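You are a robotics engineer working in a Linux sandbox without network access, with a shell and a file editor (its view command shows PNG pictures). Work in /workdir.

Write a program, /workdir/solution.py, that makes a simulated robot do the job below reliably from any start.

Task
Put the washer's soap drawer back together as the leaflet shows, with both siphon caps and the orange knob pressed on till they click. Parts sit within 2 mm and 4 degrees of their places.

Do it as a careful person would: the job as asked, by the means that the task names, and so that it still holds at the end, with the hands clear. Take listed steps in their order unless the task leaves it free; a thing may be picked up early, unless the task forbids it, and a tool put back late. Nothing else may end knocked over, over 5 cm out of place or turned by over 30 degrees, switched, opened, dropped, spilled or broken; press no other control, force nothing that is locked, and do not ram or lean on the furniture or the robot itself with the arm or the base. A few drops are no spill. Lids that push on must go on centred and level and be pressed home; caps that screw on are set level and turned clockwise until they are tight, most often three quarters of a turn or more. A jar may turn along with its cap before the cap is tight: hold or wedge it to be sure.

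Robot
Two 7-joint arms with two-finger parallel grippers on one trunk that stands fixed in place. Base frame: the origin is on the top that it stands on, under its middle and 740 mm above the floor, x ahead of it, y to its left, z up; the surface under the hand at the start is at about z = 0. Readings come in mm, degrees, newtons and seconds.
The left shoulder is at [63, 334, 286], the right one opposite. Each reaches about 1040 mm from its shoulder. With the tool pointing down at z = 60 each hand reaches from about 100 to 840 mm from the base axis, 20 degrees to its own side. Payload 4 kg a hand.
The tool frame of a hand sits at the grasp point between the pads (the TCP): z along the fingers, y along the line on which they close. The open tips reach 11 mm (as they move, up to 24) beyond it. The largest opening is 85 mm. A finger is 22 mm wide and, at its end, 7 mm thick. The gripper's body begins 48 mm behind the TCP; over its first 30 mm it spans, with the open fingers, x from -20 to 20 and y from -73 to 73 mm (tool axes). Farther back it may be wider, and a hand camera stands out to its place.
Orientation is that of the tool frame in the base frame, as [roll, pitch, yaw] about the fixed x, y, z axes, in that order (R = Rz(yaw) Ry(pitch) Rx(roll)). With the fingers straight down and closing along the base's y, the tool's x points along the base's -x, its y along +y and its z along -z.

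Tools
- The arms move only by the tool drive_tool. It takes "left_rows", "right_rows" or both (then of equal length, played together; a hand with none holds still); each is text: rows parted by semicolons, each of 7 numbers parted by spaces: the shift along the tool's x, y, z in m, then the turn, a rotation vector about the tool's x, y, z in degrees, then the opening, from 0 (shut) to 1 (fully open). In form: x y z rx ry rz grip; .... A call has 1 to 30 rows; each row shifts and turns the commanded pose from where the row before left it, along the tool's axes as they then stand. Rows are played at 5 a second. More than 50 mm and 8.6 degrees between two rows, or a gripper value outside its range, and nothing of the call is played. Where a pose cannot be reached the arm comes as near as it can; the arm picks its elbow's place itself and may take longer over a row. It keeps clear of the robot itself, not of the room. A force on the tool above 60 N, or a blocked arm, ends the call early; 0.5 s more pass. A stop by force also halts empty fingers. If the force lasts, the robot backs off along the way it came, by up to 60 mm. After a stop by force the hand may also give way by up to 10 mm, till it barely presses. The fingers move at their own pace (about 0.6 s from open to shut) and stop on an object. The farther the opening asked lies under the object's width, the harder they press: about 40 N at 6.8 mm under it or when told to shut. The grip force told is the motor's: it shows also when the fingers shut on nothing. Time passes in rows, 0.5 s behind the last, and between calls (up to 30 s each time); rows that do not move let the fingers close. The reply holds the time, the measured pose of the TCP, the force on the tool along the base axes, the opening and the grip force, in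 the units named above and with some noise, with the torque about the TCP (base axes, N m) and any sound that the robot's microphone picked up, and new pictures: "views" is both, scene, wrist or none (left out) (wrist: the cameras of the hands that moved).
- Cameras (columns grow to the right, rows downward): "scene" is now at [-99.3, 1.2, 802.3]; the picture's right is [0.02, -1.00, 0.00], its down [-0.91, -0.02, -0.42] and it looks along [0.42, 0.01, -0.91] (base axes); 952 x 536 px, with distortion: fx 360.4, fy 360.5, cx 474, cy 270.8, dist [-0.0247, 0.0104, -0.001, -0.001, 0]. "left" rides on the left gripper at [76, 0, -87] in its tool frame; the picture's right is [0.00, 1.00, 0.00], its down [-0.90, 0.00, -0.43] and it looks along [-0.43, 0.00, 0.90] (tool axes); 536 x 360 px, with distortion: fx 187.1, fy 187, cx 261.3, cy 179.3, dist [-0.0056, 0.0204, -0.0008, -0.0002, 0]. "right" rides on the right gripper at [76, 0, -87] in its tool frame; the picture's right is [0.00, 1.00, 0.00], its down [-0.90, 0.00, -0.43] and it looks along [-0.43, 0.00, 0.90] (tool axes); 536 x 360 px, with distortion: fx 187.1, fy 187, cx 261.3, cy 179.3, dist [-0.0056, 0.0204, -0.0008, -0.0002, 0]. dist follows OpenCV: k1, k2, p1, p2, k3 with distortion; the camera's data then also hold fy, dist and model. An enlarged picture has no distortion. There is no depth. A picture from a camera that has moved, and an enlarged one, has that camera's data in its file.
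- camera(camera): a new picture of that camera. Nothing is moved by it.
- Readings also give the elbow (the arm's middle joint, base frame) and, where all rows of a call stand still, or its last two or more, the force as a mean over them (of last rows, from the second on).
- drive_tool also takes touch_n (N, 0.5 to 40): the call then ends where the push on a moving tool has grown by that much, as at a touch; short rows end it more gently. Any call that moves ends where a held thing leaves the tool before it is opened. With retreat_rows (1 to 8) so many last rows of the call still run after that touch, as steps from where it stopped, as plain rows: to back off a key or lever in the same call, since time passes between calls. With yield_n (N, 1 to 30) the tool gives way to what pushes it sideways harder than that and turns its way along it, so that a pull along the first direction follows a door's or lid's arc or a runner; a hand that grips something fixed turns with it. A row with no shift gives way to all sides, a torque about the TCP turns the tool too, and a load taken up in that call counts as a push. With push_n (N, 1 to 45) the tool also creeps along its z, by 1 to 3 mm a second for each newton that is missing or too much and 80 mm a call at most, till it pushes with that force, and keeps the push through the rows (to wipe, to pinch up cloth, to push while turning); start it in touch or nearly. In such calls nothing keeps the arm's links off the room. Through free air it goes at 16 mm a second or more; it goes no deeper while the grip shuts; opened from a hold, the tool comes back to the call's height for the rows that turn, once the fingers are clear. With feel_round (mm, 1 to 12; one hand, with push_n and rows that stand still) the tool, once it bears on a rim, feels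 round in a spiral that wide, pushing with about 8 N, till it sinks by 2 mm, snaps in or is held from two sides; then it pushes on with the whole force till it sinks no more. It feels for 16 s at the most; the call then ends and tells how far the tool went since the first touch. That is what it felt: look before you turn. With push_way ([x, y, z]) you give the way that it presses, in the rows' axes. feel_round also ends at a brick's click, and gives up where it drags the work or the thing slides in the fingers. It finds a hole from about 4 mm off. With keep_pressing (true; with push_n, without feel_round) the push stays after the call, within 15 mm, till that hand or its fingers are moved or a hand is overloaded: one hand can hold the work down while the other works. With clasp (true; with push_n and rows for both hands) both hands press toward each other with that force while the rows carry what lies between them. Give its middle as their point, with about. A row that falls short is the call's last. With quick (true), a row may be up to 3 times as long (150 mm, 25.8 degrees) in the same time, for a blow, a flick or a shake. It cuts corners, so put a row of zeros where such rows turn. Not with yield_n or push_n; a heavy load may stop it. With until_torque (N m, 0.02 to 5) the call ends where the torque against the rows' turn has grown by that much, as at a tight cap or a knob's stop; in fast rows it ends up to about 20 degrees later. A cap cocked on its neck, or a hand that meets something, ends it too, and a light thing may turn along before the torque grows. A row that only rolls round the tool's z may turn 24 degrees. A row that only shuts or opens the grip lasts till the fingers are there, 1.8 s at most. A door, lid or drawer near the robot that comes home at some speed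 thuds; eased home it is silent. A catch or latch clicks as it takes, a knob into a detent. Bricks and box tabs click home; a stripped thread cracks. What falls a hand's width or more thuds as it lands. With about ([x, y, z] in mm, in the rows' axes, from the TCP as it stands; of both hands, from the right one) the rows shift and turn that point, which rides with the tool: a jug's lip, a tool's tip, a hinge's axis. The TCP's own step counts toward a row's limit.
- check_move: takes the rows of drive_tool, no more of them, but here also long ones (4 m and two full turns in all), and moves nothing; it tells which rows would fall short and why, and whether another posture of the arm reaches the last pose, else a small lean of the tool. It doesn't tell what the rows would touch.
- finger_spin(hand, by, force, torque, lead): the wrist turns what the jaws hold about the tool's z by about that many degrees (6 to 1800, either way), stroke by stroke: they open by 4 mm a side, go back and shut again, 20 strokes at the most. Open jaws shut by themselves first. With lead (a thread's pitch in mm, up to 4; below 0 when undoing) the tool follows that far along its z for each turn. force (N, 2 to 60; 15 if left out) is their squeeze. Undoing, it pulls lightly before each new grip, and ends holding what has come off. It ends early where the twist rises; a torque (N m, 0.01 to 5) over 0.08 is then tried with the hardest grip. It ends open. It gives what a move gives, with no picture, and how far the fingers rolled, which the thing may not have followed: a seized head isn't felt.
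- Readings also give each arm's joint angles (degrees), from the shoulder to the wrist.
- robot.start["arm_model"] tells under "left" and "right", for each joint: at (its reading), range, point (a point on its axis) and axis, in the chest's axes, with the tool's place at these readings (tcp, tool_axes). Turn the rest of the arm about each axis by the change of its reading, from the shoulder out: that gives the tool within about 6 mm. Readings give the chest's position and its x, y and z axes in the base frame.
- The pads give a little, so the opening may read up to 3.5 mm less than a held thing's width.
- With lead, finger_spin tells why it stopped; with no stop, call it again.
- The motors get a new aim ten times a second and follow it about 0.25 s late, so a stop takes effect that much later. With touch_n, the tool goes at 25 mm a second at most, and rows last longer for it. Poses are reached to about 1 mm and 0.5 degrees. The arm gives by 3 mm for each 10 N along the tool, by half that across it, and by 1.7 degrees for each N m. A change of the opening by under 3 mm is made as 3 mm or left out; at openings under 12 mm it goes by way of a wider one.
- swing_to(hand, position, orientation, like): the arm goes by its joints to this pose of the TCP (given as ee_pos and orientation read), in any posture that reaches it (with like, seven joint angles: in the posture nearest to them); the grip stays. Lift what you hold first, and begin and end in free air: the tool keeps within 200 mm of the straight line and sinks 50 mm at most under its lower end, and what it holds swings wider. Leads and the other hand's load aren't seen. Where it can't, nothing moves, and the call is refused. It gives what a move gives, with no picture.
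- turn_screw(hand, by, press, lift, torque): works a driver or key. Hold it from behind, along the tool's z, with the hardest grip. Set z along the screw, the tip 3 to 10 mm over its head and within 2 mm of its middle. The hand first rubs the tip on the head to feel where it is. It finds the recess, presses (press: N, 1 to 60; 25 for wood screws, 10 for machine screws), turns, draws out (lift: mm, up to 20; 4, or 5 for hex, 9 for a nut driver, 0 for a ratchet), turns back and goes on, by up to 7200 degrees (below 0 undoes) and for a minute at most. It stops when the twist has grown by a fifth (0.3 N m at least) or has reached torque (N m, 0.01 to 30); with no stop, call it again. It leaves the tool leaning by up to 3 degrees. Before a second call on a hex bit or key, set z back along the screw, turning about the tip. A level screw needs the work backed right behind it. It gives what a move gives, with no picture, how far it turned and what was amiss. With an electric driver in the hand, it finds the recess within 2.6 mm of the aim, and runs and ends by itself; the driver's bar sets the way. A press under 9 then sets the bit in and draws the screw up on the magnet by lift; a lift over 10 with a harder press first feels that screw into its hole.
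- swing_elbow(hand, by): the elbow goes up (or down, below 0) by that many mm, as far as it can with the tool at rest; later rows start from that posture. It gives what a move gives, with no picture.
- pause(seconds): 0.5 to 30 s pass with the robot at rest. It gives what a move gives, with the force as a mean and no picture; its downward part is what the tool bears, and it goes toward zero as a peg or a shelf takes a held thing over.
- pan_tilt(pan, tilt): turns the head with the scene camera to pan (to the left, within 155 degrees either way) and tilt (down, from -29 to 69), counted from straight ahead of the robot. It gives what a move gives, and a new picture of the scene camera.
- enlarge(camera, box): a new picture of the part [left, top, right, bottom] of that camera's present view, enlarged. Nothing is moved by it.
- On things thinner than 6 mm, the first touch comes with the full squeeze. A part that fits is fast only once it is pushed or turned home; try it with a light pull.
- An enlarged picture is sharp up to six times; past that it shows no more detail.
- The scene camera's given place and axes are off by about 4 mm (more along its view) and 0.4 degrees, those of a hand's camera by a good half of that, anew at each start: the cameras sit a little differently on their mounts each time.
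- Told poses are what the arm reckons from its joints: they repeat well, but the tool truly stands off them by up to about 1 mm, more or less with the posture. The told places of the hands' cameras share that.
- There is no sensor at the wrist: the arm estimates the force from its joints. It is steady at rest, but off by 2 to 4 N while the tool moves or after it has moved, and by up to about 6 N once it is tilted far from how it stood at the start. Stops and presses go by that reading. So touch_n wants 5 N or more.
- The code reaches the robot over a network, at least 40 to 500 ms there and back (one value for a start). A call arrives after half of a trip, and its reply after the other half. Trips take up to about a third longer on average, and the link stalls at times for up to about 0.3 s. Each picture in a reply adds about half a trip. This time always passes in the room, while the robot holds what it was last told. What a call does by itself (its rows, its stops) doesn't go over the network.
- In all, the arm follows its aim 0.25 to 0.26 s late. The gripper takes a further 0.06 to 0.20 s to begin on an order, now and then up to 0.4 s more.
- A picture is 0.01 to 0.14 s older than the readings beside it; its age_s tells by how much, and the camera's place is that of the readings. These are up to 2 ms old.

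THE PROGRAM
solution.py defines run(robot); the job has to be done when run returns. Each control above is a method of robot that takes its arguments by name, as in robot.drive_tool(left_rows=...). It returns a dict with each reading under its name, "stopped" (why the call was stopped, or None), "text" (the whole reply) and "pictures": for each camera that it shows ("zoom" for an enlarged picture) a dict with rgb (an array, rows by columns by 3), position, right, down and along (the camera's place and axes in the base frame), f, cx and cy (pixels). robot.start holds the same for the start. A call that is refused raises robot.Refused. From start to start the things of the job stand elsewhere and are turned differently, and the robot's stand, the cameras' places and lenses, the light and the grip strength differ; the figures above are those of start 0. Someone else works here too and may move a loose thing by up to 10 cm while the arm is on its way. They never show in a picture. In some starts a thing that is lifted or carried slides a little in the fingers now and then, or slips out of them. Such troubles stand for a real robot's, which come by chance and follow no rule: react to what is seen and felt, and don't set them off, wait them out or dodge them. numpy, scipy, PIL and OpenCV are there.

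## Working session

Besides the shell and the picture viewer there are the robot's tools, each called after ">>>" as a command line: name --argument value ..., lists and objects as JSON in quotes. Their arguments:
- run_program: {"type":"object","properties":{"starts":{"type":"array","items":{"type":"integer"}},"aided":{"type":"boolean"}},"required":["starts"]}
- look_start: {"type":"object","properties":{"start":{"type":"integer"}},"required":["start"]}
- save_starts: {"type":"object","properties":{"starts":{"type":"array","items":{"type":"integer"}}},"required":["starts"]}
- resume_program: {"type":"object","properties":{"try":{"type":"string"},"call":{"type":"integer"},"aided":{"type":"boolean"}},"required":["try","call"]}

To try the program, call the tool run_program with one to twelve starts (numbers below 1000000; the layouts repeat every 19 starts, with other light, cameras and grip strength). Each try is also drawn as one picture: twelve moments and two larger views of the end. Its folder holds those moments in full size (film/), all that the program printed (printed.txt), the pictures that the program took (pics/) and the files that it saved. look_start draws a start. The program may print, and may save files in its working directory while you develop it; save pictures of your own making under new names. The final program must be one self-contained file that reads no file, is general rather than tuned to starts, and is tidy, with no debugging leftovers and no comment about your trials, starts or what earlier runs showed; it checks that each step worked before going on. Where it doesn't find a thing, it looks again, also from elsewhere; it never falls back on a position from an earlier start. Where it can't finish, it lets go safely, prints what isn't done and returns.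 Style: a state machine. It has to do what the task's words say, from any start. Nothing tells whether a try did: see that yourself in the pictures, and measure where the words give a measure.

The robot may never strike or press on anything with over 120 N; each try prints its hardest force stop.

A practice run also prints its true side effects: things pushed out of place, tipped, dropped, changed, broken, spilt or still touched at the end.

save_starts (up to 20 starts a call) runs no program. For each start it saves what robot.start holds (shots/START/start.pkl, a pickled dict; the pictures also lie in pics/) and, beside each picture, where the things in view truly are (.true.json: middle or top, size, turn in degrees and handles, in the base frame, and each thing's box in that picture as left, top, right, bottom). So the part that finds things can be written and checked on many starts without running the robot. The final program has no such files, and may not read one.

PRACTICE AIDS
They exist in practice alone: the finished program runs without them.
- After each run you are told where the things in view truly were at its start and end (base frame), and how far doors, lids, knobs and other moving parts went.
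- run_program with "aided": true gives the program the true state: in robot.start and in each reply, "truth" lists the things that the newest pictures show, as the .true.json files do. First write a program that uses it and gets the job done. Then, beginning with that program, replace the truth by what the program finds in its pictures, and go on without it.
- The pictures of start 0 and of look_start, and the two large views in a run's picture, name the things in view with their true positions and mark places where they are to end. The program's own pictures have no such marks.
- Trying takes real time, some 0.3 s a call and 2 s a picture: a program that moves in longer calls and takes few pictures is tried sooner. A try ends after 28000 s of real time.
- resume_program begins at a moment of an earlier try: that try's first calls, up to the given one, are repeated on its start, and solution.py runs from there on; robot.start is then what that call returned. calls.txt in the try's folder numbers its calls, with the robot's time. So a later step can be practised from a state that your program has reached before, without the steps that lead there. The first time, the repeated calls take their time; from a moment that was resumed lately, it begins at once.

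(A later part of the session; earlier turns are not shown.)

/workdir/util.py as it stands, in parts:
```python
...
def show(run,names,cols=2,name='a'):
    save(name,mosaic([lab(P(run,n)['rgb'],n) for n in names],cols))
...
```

```bash
cd /workdir; cat src/p1_head.py src/p2_solids.py
```

```text
"""Put the washer's soap drawer together, step by step as its leaflet shows.

Each part goes through the same states: find it with the head camera, measure
it from close by, pick it up, pass it to the other hand if it lay on its side,
line it up over its place by camera, lower it by feel, let go and check it.

Lengths are in mm, angles in degrees, forces in N. A pose is a 4 x 4 matrix, in
the robot's base frame unless said otherwise.
"""
import itertools

import cv2
import numpy as np
from scipy import ndimage
from scipy.optimize import least_squares
from scipy.spatial.transform import Rotation


# ---------------------------------------------------------------- geometry

X, Y, Z = np.eye(3)


def unit(v):
    v = np.asarray(v, float)
    return v / np.maximum(np.linalg.norm(v, axis=-1, keepdims=True), 1e-12)


def spin(vector):
    """Rotation matrix of a rotation vector."""
    return cv2.Rodrigues(np.radians(np.asarray(vector, float)))[0]


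def spin_vector(R):
    return Rotation.from_matrix(R).as_rotvec(degrees=True)


def pose(place=(0, 0, 0), R=None):
    T = np.eye(4)
    T[:3, 3] = place
    if R is not None:
        T[:3, :3] = R
    return T


def shift(x=0.0, y=0.0, z=0.0):
    return pose((x, y, z))


def turn(axis, degrees):
    return pose(R=spin(axis * degrees))


def twist(v):
    """Pose of a shift and a rotation vector, given as six numbers."""
    return pose(v[:3], spin(v[3:]))


def invert(T):
    return pose(-T[:3, :3].T @ T[:3, 3], T[:3, :3].T)


def apply(T, points):
    return np.asarray(points, float) @ T[:3, :3].T + T[:3, 3]


def angle_between(a, b):
    return float(np.degrees(np.arccos(np.clip(unit(a) @ unit(b), -1, 1))))


def yaw_of(T):
    return float(np.degrees(np.arctan2(T[1, 0], T[0, 0])))


def blend(A, B, share):
    """The pose that lies `share` of the straight way from A to B."""
    R = A[:3, :3] @ spin(share * spin_vector(A[:3, :3].T @ B[:3, :3]))
    return pose(A[:3, 3] + share * (B[:3, 3] - A[:3, 3]), R)


def distance(A, B):
    """How far two poses lie apart, in mm and in degrees."""
    return (float(np.linalg.norm(A[:3, 3] - B[:3, 3])),
            float(np.linalg.norm(spin_vector(A[:3, :3].T @ B[:3, :3]))))


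DOWN = turn(X, 180)


# ------------------------------------------------------------ solid models

FACES = 12


class Block:
    """A box; `top` and `foot` draw its upper and lower face in by (dx, dy)."""

    SIDES = ((0, 1, 3, 2), (4, 6, 7, 5), (0, 4, 5, 1), (2, 3, 7, 6), (0, 2, 6, 4), (1, 5, 7, 3))

    def __init__(self, xs, ys, zs, top=(0, 0), foot=(0, 0), fillet=0.0):
        self.fillet = fillet
        self.corners = np.array([
            (x + sx * inset[0], y + sy * inset[1], z)
            for z, inset in zip(sorted(zs), (foot, top))
            for y, sy in zip(sorted(ys), (1, -1))
            for x, sx in zip(sorted(xs), (1, -1))], float)
        planes = []
        for side in self.SIDES:
            a, b, c, d = self.corners[list(side)]
            normal = unit(np.cross(c - a, d - b))
            normal *= np.sign(normal @ (a - self.corners.mean(0)))
            planes.append([*normal, normal @ a])
        self.planes = np.array(planes)

    def edges(self):
        """Yields both ends of each edge and the normals of its two faces."""
        for i, j in itertools.combinations(range(6), 2):
            ends = sorted(set(self.SIDES[i]) & set(self.SIDES[j]))
            if len(ends) == 2:
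                yield (*self.corners[ends], self.planes[i, :3], self.planes[j, :3])


class Round:
    """An upright cylinder or cone, with radii `rs` at the heights `zs`."""

    def __init__(self, centre, rs, zs):
        self.centre, self.rs, self.zs = np.array([*centre, 0.0]), rs, zs
        count = FACES - 2
        angles = np.arange(count) * 2 * np.pi / count
        ring = np.stack([np.cos(angles), np.sin(angles), 0 * angles], 1)
        self.corners = np.vstack([self.centre + r * ring + z * Z for r, z in zip(rs, zs)])
        inner = np.cos(np.pi / count) * np.array(rs)
        outward = unit(ring + np.roll(ring, 1, 0))
        normals = unit(outward * (zs[1] - zs[0]) + Z * (inner[0] - inner[1]))
        offsets = np.sum(normals * (self.centre + inner[0] * outward + zs[0] * Z), 1)
        self.planes = np.vstack([np.c_[normals, offsets], [0, 0, 1, zs[1]], [0, 0, -1, -zs[0]]])


class Solids:
    """Convex bodies as stacked planes, for distance and line-of-sight tests."""

    def __init__(self, planes, centres, radii):
        self.planes, self.centres, self.radii = planes, centres, radii

    @classmethod
    def of(cls, bodies):
        planes = [np.resize(b.planes, (FACES, 4)) for b in bodies]
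        centres = [b.corners.mean(0) for b in bodies]
        radii = [np.linalg.norm(b.corners - c, axis=1).max() for b, c in zip(bodies, centres)]
        return cls(np.reshape(planes, (-1, FACES, 4)), np.reshape(centres, (-1, 3)), np.array(radii))

    def moved(self, T):
        normals = self.planes[..., :3] @ T[:3, :3].T
        offsets = self.planes[..., 3] + normals @ T[:3, 3]
        return Solids(np.concatenate([normals, offsets[..., None]], -1), apply(T, self.centres), self.radii)

    def __add__(self, other):
        return Solids(np.concatenate([self.planes, other.planes]),
                      np.concatenate([self.centres, other.centres]),
                      np.concatenate([self.radii, other.radii]))

    def gaps(self, points, within=np.inf):
        """Distance of each point from the nearest body (below 0 inside), up to `within`."""
        planes = self.planes
        if np.isfinite(within):
            nearest = np.clip(self.centres, points.min(0), points.max(0))
            planes = planes[np.linalg.norm(nearest - self.centres, axis=1) < self.radii + within]
        if not len(planes):
            return np.full(len(points), within)
        heights = planes[..., :3].reshape(-1, 3) @ points.T - planes[..., 3].reshape(-1, 1)
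        return np.minimum(heights.reshape(len(planes), FACES, -1).max(1).min(0), within)

    def hide(self, points, eye, margin=-0.15):
        """Which points are hidden from the eye by the bodies, grown by `margin`."""
        if not len(self.planes) or not len(points):
            return np.zeros(len(points), bool)
        normals = self.planes[..., :3].reshape(-1, 3)
        room = self.planes[..., 3].reshape(-1, 1) + margin - normals @ points.T
        rate = normals @ (eye - points).T
        rate[np.abs(rate) < 1e-9] = 1e-9
        share = room / rate
        size = (len(self.planes), FACES, -1)
        enter = np.where(rate < 0, share, 0).reshape(size).max(1)
        leave = np.where(rate > 0, share, 1).reshape(size).min(1)
        return (np.minimum(leave, 1) > np.maximum(enter, 0)).any(0)


NOTHING = Solids.of([])


class Shape:
    """A thing made of blocks and rounds, with the edges that a camera sees on it.

    `rings` are further circles (x, y, z, radius) drawn on it, such as a groove.
    """

    def __init__(self, bodies, rings=(), spacing=3.0):
        self.solids = Solids.of(bodies)
        self.corners = np.vstack([b.corners for b in bodies])
        self.low, self.high = self.corners.min(0), self.corners.max(0)
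        self.middle = (self.low + self.high) / 2
        self.rounds = [b for b in bodies if isinstance(b, Round)]
        self.spacing = spacing
        rows = [self._block_edges(b, Solids.of([o for o in bodies if o is not b]))
                for b in bodies if isinstance(b, Block)]
        circles = {(*b.centre[:2], z, r) for b in self.rounds for r, z in zip(b.rs, b.zs)}
        rows += [self._circle(*c) for c in sorted(circles | set(rings))]
        rows = np.vstack(rows)
        rows = rows[self.solids.gaps(rows[:, :3]) > -0.1]
        self.points, self.tangents, self.faces_a, self.faces_b = np.split(rows[:, :12], 4, 1)
        self.fillets = rows[:, 12]

    def _block_edges(self, block, others):
        rows = []
        for a, b, face_a, face_b in block.edges():
            length = np.linalg.norm(b - a)
            if length >= 2.5:
                count = int(max(2, length / self.spacing))
                for share in (np.arange(count) + 0.5) / count:
                    rows.append([*(a + share * (b - a)), *unit(b - a), *face_a, *face_b, block.fillet])
        rows = np.array(rows)
        keep = np.ones(len(rows), bool)
        if len(others.planes):
            for face, other in ((rows[:, 6:9], rows[:, 9:12]), (rows[:, 9:12], rows[:, 6:9])):
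                beyond = rows[:, :3] + 0.1 * other
                flush = (others.gaps(beyond - 0.1 * face) < 0) & (others.gaps(beyond + 0.1 * face) > 0)
                keep &= ~flush
        return rows[keep]

    def _circle(self, x, y, z, radius):
        angles = np.linspace(0, 2 * np.pi, int(max(12, 2 * np.pi * radius / self.spacing)), endpoint=False)
        return np.array([[x + radius * c, y + radius * s, z, -s, c, 0, c, s, 0, 0, 0, 1, 0]
                         for c, s in zip(np.cos(angles), np.sin(angles))])

    def outline(self, eye):
        """Points and tangents of the edges that show from `eye`, all in the shape's frame."""
        sight = unit(eye - self.points)
        corner = unit(self.faces_a + self.faces_b)
        rim = unit(np.cross(sight, self.tangents))
        rim *= np.sign(np.sum(rim * corner, 1))[:, None]
        on_rim = np.sum(self.faces_a * sight, 1) * np.sum(self.faces_b * sight, 1) < 0
        rounded = np.where(on_rim[:, None], rim, corner) - self.faces_a - self.faces_b
        probes, tangents = [self.points], [self.tangents]
        points = [self.points + self.fillets[:, None] * rounded]
        for body in self.rounds:
            (r0, r1), (z0, z1) = body.rs, body.zs
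            to_eye = eye - body.centre
            cosine = (r0 + (r1 - r0) * (to_eye[2] - z0) / (z1 - z0)) / max(np.hypot(*to_eye[:2]), 1e-6)
            if abs(cosine) < 0.95:
                count = int(max(2, (z1 - z0) / self.spacing))
                shares = (np.arange(count)[:, None] + 0.5) / count
                for side in (-1, 1):
                    angle = np.arctan2(to_eye[1], to_eye[0]) + side * np.arccos(cosine)
                    out = np.array([np.cos(angle), np.sin(angle), 0])
                    a, b = body.centre + r0 * out + z0 * Z, body.centre + r1 * out + z1 * Z
                    points.append(a + shares * (b - a))
                    probes.append(points[-1])
                    tangents.append(np.tile(unit(b - a), (count, 1)))
        seen = ~self.solids.hide(np.vstack(probes), eye)
        return np.vstack(points)[seen], np.vstack(tangents)[seen]
```

```bash
cd /workdir; cat src/p3_vision.py src/p4_models.py; cat dev.py util.py
```

```text
# ----------------------------------------------------------------- pictures

class Picture:
    """A camera picture. `mount` corrects the camera's told pose; `cover` hides things in it."""

    def __init__(self, data, mount=None, cover=NOTHING):
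        self.rgb = data["rgb"]
        self.height, self.width = self.rgb.shape[:2]
        axes = np.stack([data["right"], data["down"], data["along"]], 1)
        self.told = pose(data["position"], Rotation.from_matrix(axes).as_matrix())
        self.focal = np.array([data["f"], data.get("fy", data["f"])], float)
        self.centre = np.array([data["cx"], data["cy"]], float)
        self.lens = np.array(data.get("dist", np.zeros(5)), float)
        self.cover = cover
        self._blurred = {}
        self.remount(np.eye(4) if mount is None else mount)

    def remount(self, mount):
        self.T = self.told @ mount
        self.eye = self.T[:3, 3]

    def project(self, points, T=None):
        T = self.T if T is None else T
        local = (np.asarray(points, float) - T[:3, 3]) @ T[:3, :3]
        xy = local[..., :2] / np.maximum(local[..., 2:], 1.0)
        if self.lens.any():
            k1, k2, p1, p2, k3 = self.lens
            x, y = xy[..., 0], xy[..., 1]
            r2 = np.minimum(x * x + y * y, 4.0)
            gain = 1 + r2 * (k1 + r2 * (k2 + r2 * k3))
            xy = np.stack([x * gain + 2 * p1 * x * y + p2 * (r2 + 2 * x * x),
                           y * gain + p1 * (r2 + 2 * y * y) + 2 * p2 * x * y], -1)
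        return self.centre + self.focal * xy

    def on_level(self, pixels, z):
        """Where the rays of these pixels meet the level plane at height z."""
        xy = (np.asarray(pixels, float).reshape(-1, 2) - self.centre) / self.focal
        if self.lens.any():
            xy = cv2.undistortPoints(xy[:, None], np.eye(3), self.lens)[:, 0]
        rays = np.c_[xy, np.ones(len(xy))] @ self.T[:3, :3].T
        return self.eye + rays * ((z - self.eye[2]) / np.minimum(rays[:, 2:], -1e-3))

    def scale(self, point):
        """Pixels to a millimetre at this point."""
        return self.focal[0] / max((point - self.eye) @ self.T[:3, 2], 1.0)

    def holds(self, pixels, border=0.0):
        return np.all((pixels >= border) & (pixels <= np.array([self.width, self.height]) - 1 - border), -1)

    def blurred(self, sigma):
        if sigma not in self._blurred:
            self._blurred[sigma] = cv2.GaussianBlur(self.rgb.astype(np.float32), (0, 0), sigma)
        return self._blurred[sigma]


def sample(image, pixels):
    """Interpolated values of an image at a two-dimensional array of pixels."""
    pixels = pixels.astype(np.float32)
    return cv2.remap(image, pixels[..., 0], pixels[..., 1], cv2.INTER_LINEAR, borderMode=cv2.BORDER_REPLICATE)


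# ------------------------------------------------------------- edge fitting

class EdgeScan:
    """Contrast in one picture along short lines across the edges of a posed shape."""

    STEPS = np.arange(-20, 21)

    def __init__(self, picture, shape, T, reach, hidden_by):
        local, tangents = shape.outline(apply(invert(T), picture.eye))
        points = apply(T, local)
        pixels = picture.project(points)
        self.scale = picture.scale(apply(T, shape.middle))
        along = picture.project(points + 0.1 * tangents @ T[:3, :3].T) - pixels
        keep = picture.holds(pixels, 4) & (np.linalg.norm(along, axis=1) > 0.02 * self.scale)
        keep[keep] = ~(hidden_by.hide(points[keep], picture.eye) | picture.cover.hide(points[keep], picture.eye, 1.0))
        self.picture, self.local, self.points, self.pixels = picture, local[keep], points[keep], pixels[keep]
        along = unit(along[keep])
        self.across = along[:, ::-1] * (1, -1)
        self.step = max(0.35, reach * self.scale / self.STEPS[-1])
        self.contrast = np.zeros((len(along), len(self.STEPS)), np.float32)
        if len(along):
            image = picture.blurred(round(max(0.7, self.step), 1))
            offsets = self.step * np.arange(self.STEPS[0] - 1, self.STEPS[-1] + 2)
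            lines = self.pixels[:, None] + offsets[:, None] * self.across[:, None]
            values = sum(sample(image, lines + side * along[:, None]) for side in (-1.5, 0, 1.5)) / 3
            slope = np.linalg.norm(values[:, 2:] - values[:, :-2], axis=2) / (2 * self.step)
            self.contrast = slope * max(1.0, self.step)

    def peaks(self):
        """Offsets (pixels) of the contrast's peaks along each line, and their strengths from 0 to 1."""
        left, mid, right = self.contrast[:, :-2], self.contrast[:, 1:-1], self.contrast[:, 2:]
        nearby = ndimage.maximum_filter1d(self.contrast, 2 * int(3 / self.step) + 1, axis=1)[:, 1:-1]
        is_peak = (mid >= left) & (mid > right) & (mid > 3.0) & (mid > 0.3 * nearby)
        fine = 0.5 * (left - right) / np.minimum(left - 2 * mid + right, -1e-6)
        offsets = (self.STEPS[1:-1] + np.where(is_peak, fine, 0)) * self.step
        return offsets, np.where(is_peak, mid / (mid + 12.0), 0)

    def motion(self, frame):
        """Pixels that each edge point moves across its edge for each mm or degree about `frame`."""
        arm = self.points - frame[:3, 3]
        moves = [np.tile(axis, (len(arm), 1)) for axis in frame[:3, :3].T]
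        moves += [np.radians(np.cross(axis, arm)) for axis in frame[:3, :3].T]
        return np.stack([np.sum((self.picture.project(self.points + 0.1 * m) - self.pixels) * self.across, 1) * 10
                         for m in moves], 1)


class Fit:
    """Fits the pose of a shape to the edges in one or more pictures.

    `spread` tells how far the first guess may be off, along and about the axes
    of `frame` (the base's axes through the shape's middle, if none is given).
    Afterwards `T` is the pose and `support` the share of its edges that show.
    """

    def __init__(self, shape, T, pictures, spread, reach, hidden_by=NOTHING, frame=None):
        self.shape, self.pictures, self.hidden_by = shape, pictures, hidden_by
        self.first, self.T = T, T
        self.frame = pose(apply(T, shape.middle)) if frame is None else frame
        self.spread = np.maximum(np.array(spread, float), 1e-4)
        self.change = np.zeros(6)
        self.support, self.count, self.matches = 0.0, 0, []
        while reach > 1.6:
            self._search(reach)
            reach /= 2.5
        for tolerance in (2.0, 1.0, 0.7):
            self._settle(tolerance)

    def _scans(self, reach):
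        scans = [EdgeScan(p, self.shape, self.T, reach, self.hidden_by) for p in self.pictures]
        return [s for s in scans if len(s.points)]

    def _move(self, step):
        self.change = self.change + step
        self.T = self.frame @ twist(self.change) @ invert(self.frame) @ self.first

    def _search(self, reach):
        """Coarse stage: a random search for the pose whose edges meet the most contrast."""
        scans = self._scans(reach)
        if not scans:
            return
        rates = np.vstack([s.motion(self.frame) / s.step for s in scans])
        gains = np.vstack([s.peaks()[1] for s in scans])
        thin = slice(None, None, 1 + len(rates) // 500)
        rates, gains = rates[thin], gains[thin]
        rows, middle = np.arange(len(rates)), gains.shape[1] // 2
        width = np.minimum(self.spread, 0.5 * middle / np.maximum(np.sqrt(np.mean(rates ** 2, 0)), 1e-6))
        random = np.random.default_rng(0)
        best = np.zeros((1, 6))
        for stage, blur in enumerate((3.0, 2.5, 2.0, 1.5, 1.5, 1.0)):
            bell = np.exp(-0.5 * (np.arange(-9, 10) / blur) ** 2)
            padded = np.pad(gains, ((0, 0), (9, 9)))
            field = np.max([w * padded[:, i:i + gains.shape[1]] for i, w in enumerate(bell)], 0)
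            field[:, [0, -1]] = 0
            trials = best[random.integers(len(best), size=700)] + random.normal(size=(700, 6)) * width * 0.55 ** stage
            trials = np.vstack([best, trials])
            columns = np.clip(np.rint(trials @ rates.T).astype(int) + middle, 0, 2 * middle)
            scores = field[rows, columns].mean(1) - 0.004 * np.sum(((self.change + trials) / self.spread) ** 2, 1)
            best = trials[np.argsort(-scores)[:20]]
        self._move(best[0])

    def _settle(self, tolerance):
        """Fine stage: least squares on the nearest clear edge of each point."""
        scans = self._scans(1.0)
        if not scans:
            return
        rates = np.vstack([s.motion(self.frame) for s in scans])
        offsets, gains = (np.vstack(a) for a in zip(*[s.peaks() for s in scans]))
        slack = np.concatenate([np.full(len(s.points), max(1.0, 0.25 * s.scale)) for s in scans])
        rows, step = np.arange(len(rates)), np.zeros(6)
        for _ in range(4):
            misses = (offsets - (rates @ step)[:, None]) / (tolerance * slack[:, None])
            weights = gains / (1 + misses ** 2) ** 2
            chosen = weights.argmax(1)
            found, weight = offsets[rows, chosen], weights[rows, chosen] / slack ** 2
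            normal = (rates.T * weight) @ rates + np.diag(self.spread ** -2.0)
            step = np.linalg.solve(normal, rates.T @ (weight * found) - self.change / self.spread ** 2)
        self._move(step)
        near = np.abs(offsets - (rates @ step)[:, None]) < 1.2 * slack[:, None]
        self.support = float(np.minimum(2 * (gains * near).max(1), 1).mean())
        self.count = len(rates)
        parts = np.cumsum([len(s.points) for s in scans])[:-1]
        self.matches = [(s.picture, s.local, s.pixels + f[:, None] * s.across, s.across, w)
                        for s, f, w in zip(scans, np.split(found, parts), np.split(weight, parts))]


# ------------------------------------------------- the drawer and its board
# The tub's frame lies on the table under the middle of the tub; x points to its
# rear, y to its left. A part's frame lies at the foot of its body and has the
# tub's axes when the part is in its place.

BOARD_TOP, TUB_FLOOR, TUB_RIM = 9.0, 12.0, 64.0
SLOT_X = 32.0
POSTS = {"yellow cap": (70.0, -42.0), "blue cap": (-10.0, -42.0), "orange knob": (76.0, 42.0)}


def ribs(across, middle, span, z0, z1):
    """The two ribs of a guide slot, with tapered tops."""
    bodies = []
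    for side in (-1, 1):
        width = (middle + side * 2.5, middle + side * 5.5)
        xs, ys, taper = (width, span, (1, 0)) if across == "x" else (span, width, (0, 1))
        bodies += [Block(xs, ys, (z0, z1 - 3)), Block(xs, ys, (z1 - 3, z1), top=taper)]
    return bodies


def post(centre, base_radius, base_top, top):
    return [Round(centre, (base_radius,) * 2, (TUB_FLOOR, base_top)),
            Round(centre, (5, 5), (base_top, top - 1.5)),
            Round(centre, (5, 3.5), (top - 1.5, top))]


WALLS = [Block((-110, 110), (-85, 85), (BOARD_TOP, TUB_FLOOR)),
         Block((-110, 110), (82, 85), (TUB_FLOOR, TUB_RIM)),
         Block((-110, 110), (-85, -82), (TUB_FLOOR, TUB_RIM)),
         Block((107, 110), (-82, 82), (TUB_FLOOR, TUB_RIM)),
         Block((-110, -107), (-82, 82), (TUB_FLOOR, TUB_RIM)),
         Block((-132, -110), (-76, 76), (BOARD_TOP, TUB_FLOOR)),
         Block((-114, -110), (-62, 62), (TUB_FLOOR, 58)),
         Block((-117, -114), (-71, 71), (TUB_FLOOR, 58))]
TUB = Shape(WALLS
            + ribs("y", 0, (101, 107), TUB_FLOOR, 63) + ribs("y", 0, (-107, -101), TUB_FLOOR, 63)
            + ribs("x", SLOT_X, (76, 82), TUB_FLOOR, 63) + ribs("x", SLOT_X, (-82, -76), TUB_FLOOR, 63)
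            + post(POSTS["yellow cap"], 9, 16, 42) + post(POSTS["blue cap"], 9, 16, 42)
            + post(POSTS["orange knob"], 10, 48, 60), spacing=4.0)


def plate(xs, ys):
    """A divider's plate, thinned along its lower edge."""
    taper = (1, 0) if xs[1] < ys[1] else (0, 1)
    return [Block(xs, ys, (0, 3), foot=taper), Block(xs, ys, (3, 51))]


def thimble(radius, height, chamfer, groove):
    return Shape([Round((0, 0), (radius, radius), (0, height - chamfer)),
                  Round((0, 0), (radius, radius - chamfer), (height - chamfer, height))],
                 rings=[(0, 0, groove, radius), (0, 0, 0, 5.5)], spacing=1.2)


CAP = thimble(10.5, 39, 1.5, 31)
KNOB = thimble(12.5, 22, 2.0, 13)
LONG = Shape(plate((-106, 106), (-2, 2)) + ribs("x", SLOT_X, (-7, 7), 0, 51))
SHORT = Shape(plate((-2, 2), (-39, 39)), spacing=2.0)
GATE = Shape(plate((-2, 2), (-39, 39)) + [Block((-2, 2), (-15, 15), (51, 65))], spacing=2.0)
COVER = Shape([Block((-10, 69), (-42, 42), (6, 9)), Block((-69, -58), (-42, 42), (6, 9)),
               Block((-58, -10), (29, 42), (6, 9)), Block((-58, -10), (-42, -29), (6, 9)),
               Block((-10, 61), (-37, 37), (0, 6)), Block((-65, -58), (-37, 37), (0, 6)),
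               Block((-58, -10), (29, 37), (0, 6)), Block((-58, -10), (-37, -29), (0, 6)),
               Block((1, 41), (-7, 7), (9, 27), fillet=1.5)], spacing=2.5)
FRONT = Shape([Block((-7, 7), (-95, 95), (0, 72), fillet=1.5), Block((-19, -7), (-50, 50), (30, 42), fillet=1.5)]
              + [Block((7, 15), (72 * s, 77 * s), (0, 48)) for s in (-1, 1)]
              + [Block((11.5, 15), (64 * s, 72 * s), (0, 48)) for s in (-1, 1)])
import glob,time
from util import loadstart,loadpic,save,mosaic,lab,P,pickle,json
for f in sorted(glob.glob('/workdir/src/p[0-9]_*.py')):
    exec(compile(open(f).read(),f,'exec'),globals())
np.set_printoptions(precision=2,suppress=True,linewidth=200)
def overlay(pic,items,k=2,hidden=NOTHING,crop=None):
    im=cv2.resize(pic.rgb,None,fx=k,fy=k,interpolation=cv2.INTER_CUBIC)
    for shape,T in items:
        pts=apply(T,shape.outline(apply(invert(T),pic.eye))[0])
        pts=pts[~(hidden.hide(pts,pic.eye)|pic.cover.hide(pts,pic.eye,1.))]
        for u in pic.project(pts):
            if abs(u).max()<1e4: cv2.circle(im,tuple(np.rint(((u+.5)*k-.5)*8).astype(int).tolist()),6,(255,0,0),-1,cv2.LINE_AA,3)
    return im
def vec(T): return np.r_[T[:3,3],spin_vector(T[:3,:3])]
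def R2(run,s,n): return pickle.load(open(f'/workdir/runs/{run:03d}_start{s}/{n}.pkl','rb'))
import numpy as np, cv2, pickle, json, glob, os
def loadstart(s): return pickle.load(open(f'/workdir/shots/{s}/start.pkl','rb'))
def loadpic(path):
    path=path.replace('.png','').replace('.json','')
    d=json.load(open(path+'.json'))
    for k in ('position','right','down','along','dist'):
        if k in d: d[k]=np.array(d[k],float)
    d['rgb']=cv2.imread(path+'.png')[:,:,::-1].copy()
    return d
def proj(p,X):
    d=np.asarray(X,float)-p['position']
    z=d@p['along']; x=(d@p['right'])/z; y=(d@p['down'])/z
    if 'dist' in p:
        k1,k2,p1,p2,k3=p['dist']; r2=x*x+y*y; f=1+k1*r2+k2*r2*r2+k3*r2**3
        x,y=x*f+2*p1*x*y+p2*(r2+2*x*x), y*f+p1*(r2+2*y*y)+2*p2*x*y
    return np.stack([p['cx']+p['f']*x,p['cy']+p.get('fy',p['f'])*y],-1)
def ray(p,uv):
    uv=np.asarray(uv,float)
    x=(uv[...,0]-p['cx'])/p['f']; y=(uv[...,1]-p['cy'])/p.get('fy',p['f'])
    if 'dist' in p:
        k1,k2,p1,p2,k3=p['dist']; x0,y0=x,y
        for _ in range(20):
            r2=x*x+y*y; f=1+k1*r2+k2*r2*r2+k3*r2**3
            x,y=(x0-2*p1*x*y-p2*(r2+2*x*x))/f,(y0-p1*(r2+2*y*y)-2*p2*x*y)/f
    d=x[...,None]*p['right']+y[...,None]*p['down']+p['along']
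    return d/np.linalg.norm(d,axis=-1,keepdims=True)
def onz(p,uv,z):
    d=ray(p,uv); t=(z-p['position'][2])/d[...,2]
    return p['position']+d*t[...,None]
def ortho(p,z,x0,x1,y0,y1,res):
    xs=np.arange(x1,x0,-res); ys=np.arange(y1,y0,-res)
    X,Y=np.meshgrid(xs,ys,indexing='ij')
    uv=proj(p,np.stack([X,Y,np.full_like(X,z,dtype=float)],-1)).astype(np.float32)
    return cv2.remap(p['rgb'],uv[...,0],uv[...,1],cv2.INTER_LINEAR)
def tri(ps,uvs):
    A=np.zeros((3,3));b=np.zeros(3)
    for p,uv in zip(ps,uvs):
        d=ray(p,uv);M=np.eye(3)-np.outer(d,d);A+=M;b+=M@p['position']
    X=np.linalg.solve(A,b)
    return X,[np.round(proj(p,X)-uv,1).tolist() for p,uv in zip(ps,uvs)]
def save(n,im): cv2.imwrite('/workdir/v/'+n+'.png',np.ascontiguousarray(im[:,:,::-1]) if im.ndim==3 else im)
def mosaic(ims,cols):
    h=max(i.shape[0] for i in ims);w=max(i.shape[1] for i in ims)
    rows=(len(ims)+cols-1)//cols
    M=np.zeros((rows*h,cols*w,3),np.uint8)
    for k,i in enumerate(ims):
        M[k//cols*h:k//cols*h+i.shape[0],k%cols*w:k%cols*w+i.shape[1]]=i
    return M
def P(run,n):
    return pickle.load(open(glob.glob(f'/workdir/runs/{run:03d}_*/')[0]+n+'.pkl','rb'))
def lab(im,t):
    im=np.ascontiguousarray(im).copy();cv2.putText(im,str(t),(5,20),0,0.6,(255,0,0),2);return im
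def show(run,names,cols=2,name='a'):
    save(name,mosaic([lab(P(run,n)['rgb'],n) for n in names],cols))
from scipy import ndimage as ndi
def prof(p,a,b,thr=6,w=(0,0,0),off=(320,40,0)):
    a=np.array(a,float)+off;b=np.array(b,float)+off;n=int(np.linalg.norm(b-a)/0.05)
    X=np.linspace(a,b,n);v=0
    for k in np.linspace(-1,1,7):
        uv=proj(p,X+k*np.array(w));v=v+np.stack([ndi.map_coordinates(p['rgb'][...,c].astype(float),[uv[:,1],uv[:,0]],order=3) for c in range(3)],1)/7
    px=np.linalg.norm(uv[-1]-uv[0])/n
    g=ndi.gaussian_filter1d(v,0.4/px,axis=0,order=1)/px;m=np.linalg.norm(g,axis=1)/1.73
    k=int(np.argmax(abs(b-a)))
    return ' '.join('%.1f(%+d)'%((X[i]-off)[k],m[i]*np.sign(g[i].sum())) for i in range(1,n-1) if m[i]>thr and m[i]>=m[i-1] and m[i]>m[i+1])
def rect(p,T,ua,va,ur,vr,res,fix=(0,0,0),grid=10):
    us=np.arange(ur[0],ur[1],res);vs=np.arange(vr[0],vr[1],res)
    U,V=np.meshgrid(us,vs);X=np.zeros(U.shape+(3,))+fix;X[...,ua]=U;X[...,va]=V
    uv=proj(p,X@T[:3,:3].T+T[:3,3]).astype(np.float32)
    im=cv2.remap(p['rgb'],uv[...,0],uv[...,1],cv2.INTER_CUBIC)
    im=(255*(im/255.)**0.7).astype(np.uint8);o=im.copy()
    for u in range(int(np.ceil(ur[0]/grid)*grid),int(ur[1]),grid):
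        x=int(round((u-ur[0])/res));cv2.line(o,(x,0),(x,len(vs)),(255,0,0),1)
    for v in range(int(np.ceil(vr[0]/grid)*grid),int(vr[1]),grid):
        y=int(round((v-vr[0])/res));cv2.line(o,(0,y),(len(us),y),(255,0,0),1)
    im=cv2.addWeighted(im,.7,o,.3,0)
    for u in range(int(np.ceil(ur[0]/grid/2)*grid*2),int(ur[1]),grid*2):cv2.putText(im,str(u),(int((u-ur[0])/res)-10,12),0,.4,(255,0,0),1)
    for v in range(int(np.ceil(vr[0]/grid/2)*grid*2),int(vr[1]),grid*2):cv2.putText(im,str(v),(0,int((v-vr[0])/res)+4),0,.4,(255,0,0),1)
    return im
```

```bash
cd /workdir; cat src/base0.py; cat src/e4.py; cat t1.py
```

```text
import time, pickle
import numpy as np, cv2
from scipy.spatial.transform import Rotation as Rot
np.set_printoptions(precision=2,suppress=True,linewidth=200)
def pose(p=(0,0,0),R=None):
    T=np.eye(4);T[:3,3]=p
    if R is not None:T[:3,:3]=R
    return T
def rot(axis,deg):
    v={'x':(1,0,0),'y':(0,1,0),'z':(0,0,1)}[axis] if isinstance(axis,str) else axis
    v=np.array(v,float);return Rot.from_rotvec(np.radians(deg)*v/np.linalg.norm(v)).as_matrix()
def down(yaw): return rot('z',yaw)@rot('x',180)
def inv(T): return pose(-T[:3,:3].T@T[:3,3],T[:3,:3].T)
def rpy(R): return Rot.from_matrix(R).as_euler('xyz',degrees=True)
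class Kin:
    def __init__(s,m,chest):
        P=np.array(m['point'],float);A=np.array(m['axis'],float);q=np.array(m['at'])
        A/=np.linalg.norm(A,axis=1)[:,None]
        T=pose(m['tcp'],np.array(m['tool_axes']).T)
        for i in range(6,-1,-1):
            R=rot(A[i],-q[i])
            P[i+1:]=P[i]+(P[i+1:]-P[i])@R.T;A[i+1:]=A[i+1:]@R.T
            T=pose(P[i]+R@(T[:3,3]-P[i]),R@T[:3,:3])
        s.P=P+chest;s.A=np.round(A);s.T=pose(T[:3,3]+chest,np.round(T[:3,:3]))
        s.lim=np.array(m['range'])
        s.S=np.array([s.P[0,0],s.P[0,1],s.P[1,2]])
        s.l1=s.P[3,2]-s.P[1,2];s.l2=s.P[5,2]-s.P[3,2];s.l3=s.T[2,3]-s.P[5,2]
        s.sg=s.A.sum(1)
    def fk(s,q):
        G=np.eye(4);pts=[]
        for i in range(7):
            pts.append(G[:3,:3]@s.P[i]+G[:3,3])
            R=rot(s.A[i],q[i]);G=G@pose(s.P[i]-R@s.P[i],R)
        return G@s.T,np.array(pts)
    def swivel(s,q):
        T,p=s.fk(q);u=p[5]-s.S;u/=np.linalg.norm(u)
        a=np.array([0,0,1.])-u*u[2];a/=np.linalg.norm(a);b=np.cross(u,a);e=p[3]-s.S
        return np.degrees(np.arctan2(e@b,e@a))
    def ik(s,T,psi):
        W=T[:3,3]-s.l3*T[:3,2];u=W-s.S;d=np.linalg.norm(u);u/=d
        c=(d*d-s.l1**2-s.l2**2)/(2*s.l1*s.l2)
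        if abs(c)>1:return []
        q4=np.degrees(np.arccos(c))
        a=np.array([0,0,1.])-u*u[2];a/=np.linalg.norm(a);b=np.cross(u,a)
        t=(d*d+s.l1**2-s.l2**2)/(2*d);r=np.sqrt(s.l1**2-t*t)
        e=u*t+r*(a*np.cos(np.radians(psi))+b*np.sin(np.radians(psi)))
        z=e/s.l1;f=u*d-e;x=f-z*(f@z);x/=np.linalg.norm(x)
        R3=np.stack([x,np.cross(z,x),z],1)
        out=[]
        def zyz(R):
            b=np.arccos(np.clip(R[2,2],-1,1));a=np.arctan2(R[1,2],R[0,2]);c=np.arctan2(R[2,1],-R[2,0])
            return [np.degrees([a,b,c]),np.degrees([a+np.pi,-b,c+np.pi])]
        Rw=(R3@rot('y',q4)).T@T[:3,:3]@s.T[:3,:3].T
        for A in zyz(R3):
            for B in zyz(Rw):
                q=(np.r_[A,q4,B]*s.sg+180)%360-180
                if (q>s.lim[:,0]).all() and (q<s.lim[:,1]).all():out.append(q)
        return out
class Hand:
    def __init__(s,robot,name):
        s.r=robot;s.n=name;s.grip=1.0;s.kin=Kin(robot.start['arm_model'][name],np.array(robot.start['chest position']));s.take(robot.start)
    def take(s,r):
        s.last=r;n=s.n
        s.T=pose(r[n+'_ee_pos'],Rot.from_euler('xyz',r[n+'_orientation'],degrees=True).as_matrix())
        s.q=np.array(r[n+'_joint angles']);s.F=np.array(r[n+'_force']);s.w=r[n+'_width']
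        if r.get('stopped'):print('STOP',r['stopped'])
        for l in r['text'].split('\n'):
            if 'leant' in l or 'sound' in l or 'heard' in l:print('  !!',l)
        return r
    def show(s,tag=''):
        print(tag,s.n,'t',s.last['time_s'],'p',s.T[:3,3],'rpy',rpy(s.T[:3,:3]),'q',s.q,'psi %.1f'%s.kin.swivel(s.q),'E',s.last[s.n+'_elbow'],'F',s.F,'w',s.w)
    def rows(s,Ts,step=40,turn=8):
        out=[];C=s.T
        for T in Ts:
            dp=T[:3,3]-C[:3,3];rv=Rot.from_matrix(C[:3,:3].T@T[:3,:3]).as_rotvec(degrees=True)
            n=max(1,int(np.ceil(max(np.linalg.norm(dp)/step,np.linalg.norm(rv)/turn))))
            dR=Rot.from_rotvec(rv/n,degrees=True).as_matrix();R=C[:3,:3]
            for i in range(n):
                out.append(np.r_[R.T@dp/n/1000,rv/n,s.grip]);R=R@dR
            C=T
        return out
    def play(s,rows,**kw):
        for i in range(0,len(rows),30):
            txt='; '.join(' '.join('%.6f'%v for v in r) for r in rows[i:i+30])
            r=s.take(s.r.drive_tool(**{s.n+'_rows':txt},**kw))
            if r['stopped']:break
        return r
    def move(s,*Ts,step=40,turn=8,**kw): return s.play(s.rows(Ts,step,turn),**kw)
    def setgrip(s,mm):
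        s.grip=float(np.clip(mm/85,0,1));return s.play([np.r_[np.zeros(6),s.grip]])
    def swing(s,T,psi=0):
        qs=s.kin.ik(T,psi);q=min(qs,key=lambda q:(q[1]<0)*0+np.abs(q[[0,2,4]]).sum()+200*(q[5]<0))
        print('like',q)
        return s.take(s.r.swing_to(hand=s.n,position=T[:3,3].tolist(),orientation=rpy(T[:3,:3]).tolist(),like=q.tolist()))
def proj(p,X):
    d=np.asarray(X,float)-p['position']
    z=d@p['along']; x=(d@p['right'])/z; y=(d@p['down'])/z
    if 'dist' in p:
        k1,k2,p1,p2,k3=p['dist']; r2=x*x+y*y; f=1+k1*r2+k2*r2*r2+k3*r2**3
        x,y=x*f+2*p1*x*y+p2*(r2+2*x*x), y*f+p1*(r2+2*y*y)+2*p2*x*y
    return np.stack([p['cx']+p['f']*x,p['cy']+p.get('fy',p['f'])*y],-1)
def camnow(robot,h):
    p=dict(robot.start['pictures'][h.n]);r=robot.start;n=h.n
    T0=pose(r[n+'_ee_pos'],Rot.from_euler('xyz',r[n+'_orientation'],degrees=True).as_matrix())
    D=h.T@inv(T0)
    p['position']=D[:3,:3]@p['position']+D[:3,3]
    for k in('right','down','along'):p[k]=D[:3,:3]@p[k]
    return p
def zoom(robot,cam,p,X,half,name=None):
    u,v=proj(p,X);H,W=p['rgb'].shape[:2]
    z=(np.array(X)-p['position'])@p['along'];s=max(half*p['f']/z,W/12);sv=s*H/W
    u=np.clip(u,s,W-s);v=np.clip(v,sv,H-sv)
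    r=robot.enlarge(camera=cam,box=[int(u-s),int(v-sv),int(u+s),int(v+sv)])
    if name:
        d=r['pictures']['zoom'];pickle.dump(d,open(name+'.pkl','wb'));cv2.imwrite(name+'.png',d['rgb'][:,:,::-1])
    return r['pictures']['zoom']
def keep(name,d):
    pickle.dump(d,open(name+'.pkl','wb'));cv2.imwrite(name+'.png',d['rgb'][:,:,::-1])
def lookpose(X,dist,R):
    """tool pose with orientation R that has X on the camera's axis (slightly above centre)"""
    d=np.array([-0.25,0,0.97]);d=np.array([-0.30,0,0.954])
    return pose(np.array(X,float)-R@(np.array([76,0,-87.])+d*dist),R)
def shot(robot,h,name,X,dist,R,half,via=None):
    T=lookpose(X,dist,R)
    up=lambda T:pose([T[0,3],T[1,3],max(T[2,3],200)],T[:3,:3])
    h.move(up(h.T),up(T),T);h.show(name)
    return zoom(robot,h.n,camnow(robot,h),X,half,name)
def swq(h,q):
    T=h.kin.fk(q)[0]
    return h.take(h.r.swing_to(hand=h.n,position=T[:3,3].tolist(),orientation=rpy(T[:3,:3]).tolist(),like=list(q)))
def run(robot):
    t=time.time()
    L=Hand(robot,'left');R=Hand(robot,'right')
    tub=[np.array(t['centre']) for t in robot.start['truth'] if t['name']=='soap drawer tub'][0] if isinstance(robot.start['truth'],list) else None
    if tub is None:
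        tub=[np.array(t['centre']) for t in robot.start['truth']['things'] if t['name']=='soap drawer tub'][0]
    park={'left':[-35,0,0,80,0,100,0],'right':[0,0,0,80,0,100,0]}
    for h in(L,R):swq(h,park[h.n])
    p=robot.pan_tilt(pan=0,tilt=62)['pictures']['scene'];keep('s',p)
    zoom(robot,'scene',p,tub+[0,0,0],480,'s_all')
    zoom(robot,'scene',p,tub+[-10,-230,0],400,'s_r')
    zoom(robot,'scene',p,tub+[0,170,0],270,'s_l')
    for h in(L,R):
        az=np.degrees(np.arctan2(tub[1]-h.kin.S[1],tub[0]-h.kin.S[0]))
        for i,(dy,tilt) in enumerate(((-90,0),(0,-15),(90,0))):
            X=tub+[10,0,10]
            h.swing(lookpose(X,270,down(az+dy)@rot('y',tilt)))
            p=zoom(robot,h.n,camnow(robot,h),X,210);p['T']=h.T;keep(f'{h.n}{i}',p)
        swq(h,park[h.n])
    print('real',time.time()-t)
import sys,re;sys.path.insert(0,'src')
from base0 import *
from util import loadstart
d=loadstart(1)
K={h:Kin(d['arm_model'][h],np.array(d['chest position'])) for h in('left','right')}
def parse(fn):
    out={'left':[],'right':[]}
    for l in open(fn):
        m=re.search(r'(left|right) t .* p \[(.*?)\] rpy \[(.*?)\] q \[(.*?)\]',l)
        if m: out[m[1]].append([np.array(m[i].split(),float) for i in(2,3,4)])
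    return out
def jac(k,q):
    G=np.eye(4);P=[];A=[]
    for i in range(7):
        P.append(G[:3,:3]@k.P[i]+G[:3,3]);A.append(G[:3,:3]@k.A[i])
        R=rot(k.A[i],q[i]);G=G@pose(k.P[i]-R@k.P[i],R)
    T=G@k.T;P=np.array(P);A=np.array(A)
    return T,np.vstack([np.cross(A,T[:3,3]-P).T/1000,A.T])
def sim(k,q,Ts,W):
    q=q.copy()
    for T1 in Ts:
      T0=k.fk(q)[0];rv=Rot.from_matrix(T0[:3,:3].T@T1[:3,:3]).as_rotvec()
      for s in np.r_[np.linspace(0,1,30)[1:],1,1]:
        T,J=jac(k,q);p=T0[:3,3]+(T1[:3,3]-T0[:3,3])*s;R=T0[:3,:3]@Rot.from_rotvec(rv*s).as_matrix()
        e=np.r_[(p-T[:3,3])/1000,Rot.from_matrix(R@T[:3,:3].T).as_rotvec()]
        q+=np.degrees(W*(J.T@np.linalg.solve((J*W)@J.T+1e-6*np.eye(6),e)))
    return q
for fn,up in(('runs/004_start1/printed.txt',0),('runs/005_start1/printed.txt',1)):
  o=parse(fn)
  for h in('right','left'):
    L=o[h][1:] if not up else o[h]
    for a,b in zip(L[:-1],L[1:]):
        T0=pose(a[0],Rot.from_euler('xyz',a[1],degrees=True).as_matrix());T=pose(b[0],Rot.from_euler('xyz',b[1],degrees=True).as_matrix())
        u=lambda T:pose([T[0,3],T[1,3],max(T[2,3],200)],T[:3,:3])
        q=sim(K[h],a[2],[u(T0),u(T),T] if up else [T],np.ones(7))
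        print(h,'psi %.1f -> %.1f  model %.1f'%(K[h].swivel(a[2]),K[h].swivel(b[2]),K[h].swivel(q)),q-b[2])
```

View /workdir/start0/pics/000_scene.png

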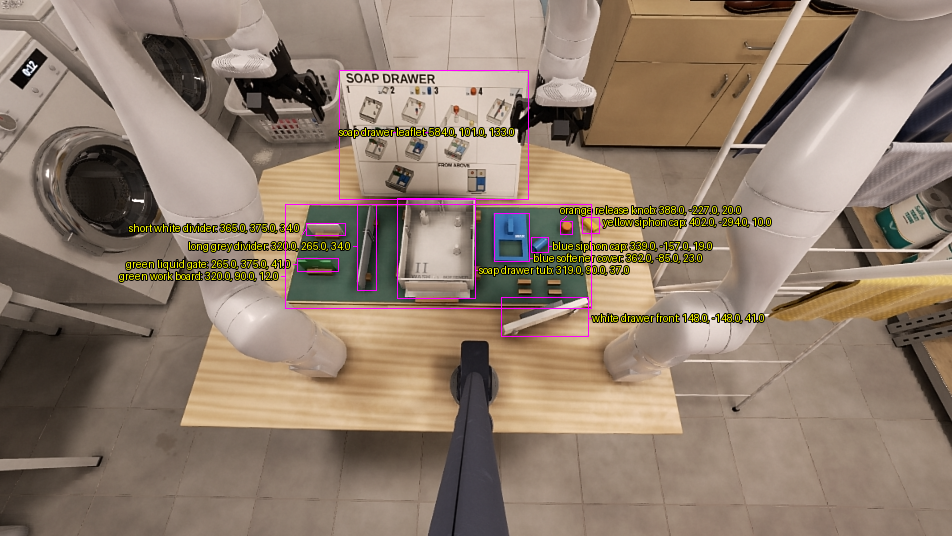

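```bash
cd /workdir; python3 -c "
from util import *
show(5,['tub_all','tub_rear','tub_mid','tub_front','tub_frontR','tub_obl1','tub_obl2','tub_obl3','tub_side'],3,'a')
show(5,['front_top','front_back','cover_top','cover_obl','knob_obl','cap_top','long_top','long_rib','long_obl','gate_obl','gate_top'],3,'b')
show(6,['cov_under','rib_front','rib_side','post2','hook','lrib','lrib2'],3,'c')
"; cat shots/1/pics/*scene*.true.json 2>/dev/null | head -c 3000; ls shots/1 shots/1/pics
```

```text
{"time_s": 0.0, "things": [{"name": "long grey divider", "centre": [320.0, 215.0, 34.0], "size": [14.0, 212.0, 51.0], "yaw": -90.0, "tilt": 0, "foot_top_z": [9.0, 60.0], "box": [375, 226, 398, 326]}, {"name": "short white divider", "centre": [365.0, 325.0, 34.0], "size": [78.0, 4.0, 51.0], "yaw": -90.0, "tilt": 0, "foot_top_z": [9.0, 60.0], "box": [319, 245, 361, 261]}, {"name": "green liquid gate", "centre": [265.0, 325.0, 41.0], "size": [78.0, 4.0, 65.0], "yaw": -90.0, "tilt": 0, "foot_top_z": [9.0, 74.0], "box": [307, 286, 352, 302]}, {"name": "blue softener cover", "centre": [362.0, -135.0, 23.0], "size": [84.0, 138.0, 27.0], "yaw": -90.0, "tilt": 0, "foot_top_z": [9.0, 36.0], "box": [533, 243, 574, 300]}, {"name": "white drawer front", "centre": [222.0, -200.0, 45.0], "size": [190.0, 34.0, 72.0], "yaw": -90.0, "tilt": 0, "foot_top_z": [9.0, 81.0], "box": [540, 313, 647, 339]}, {"name": "blue siphon cap", "centre": [424.0, -358.0, 10.0], "size": [21.0, 21.0, 39.0], "yaw": -94.0, "tilt": 89, "foot_top_z": [-1.0, 21.0], "box": [641, 248, 662, 259]}, {"name": "yellow siphon cap", "centre": [518.0, -335.0, 10.0], "size": [21.0, 21.0, 39.0], "yaw": 172.0, "tilt": 89, "foot_top_z": [-5.0, 26.0], "box": [627, 212, 646, 225]}, {"name": "orange release knob", "centre": [377.0, -236.0, 20.0],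 "size": [25.0, 25.0, 22.0], "yaw": 26.0, "tilt": 0, "foot_top_z": [9.0, 31.0], "box": [593, 259, 607, 273]}, {"name": "soap drawer leaflet", "centre": [581.0, 54.0, 133.0], "size": [420.0, 193.0, 265.0], "yaw": -92.0, "tilt": 0, "foot_top_z": [0.0, 265.0], "box": [374, 79, 582, 230]}, {"name": "soap drawer tub", "centre": [319.0, 40.0, 37.0], "size": [170.0, 242.0, 55.0], "yaw": -90.0, "tilt": 0, "foot_top_z": [9.0, 64.0], "box": [423, 222, 514, 342]}, {"name": "green work board", "centre": [320.0, 40.0, 12.0], "size": [720.0, 280.0, 23.0], "yaw": -90.0, "tilt": 0, "foot_top_z": [0.0, 23.0], "box": [288, 223, 649, 359]}]}shots/1:
pics
start.pkl

shots/1/pics:
000_left.json
000_left.png
000_left.true.json
000_right.json
000_right.png
000_right.true.json
000_scene.json
000_scene.png
000_scene.true.json
```

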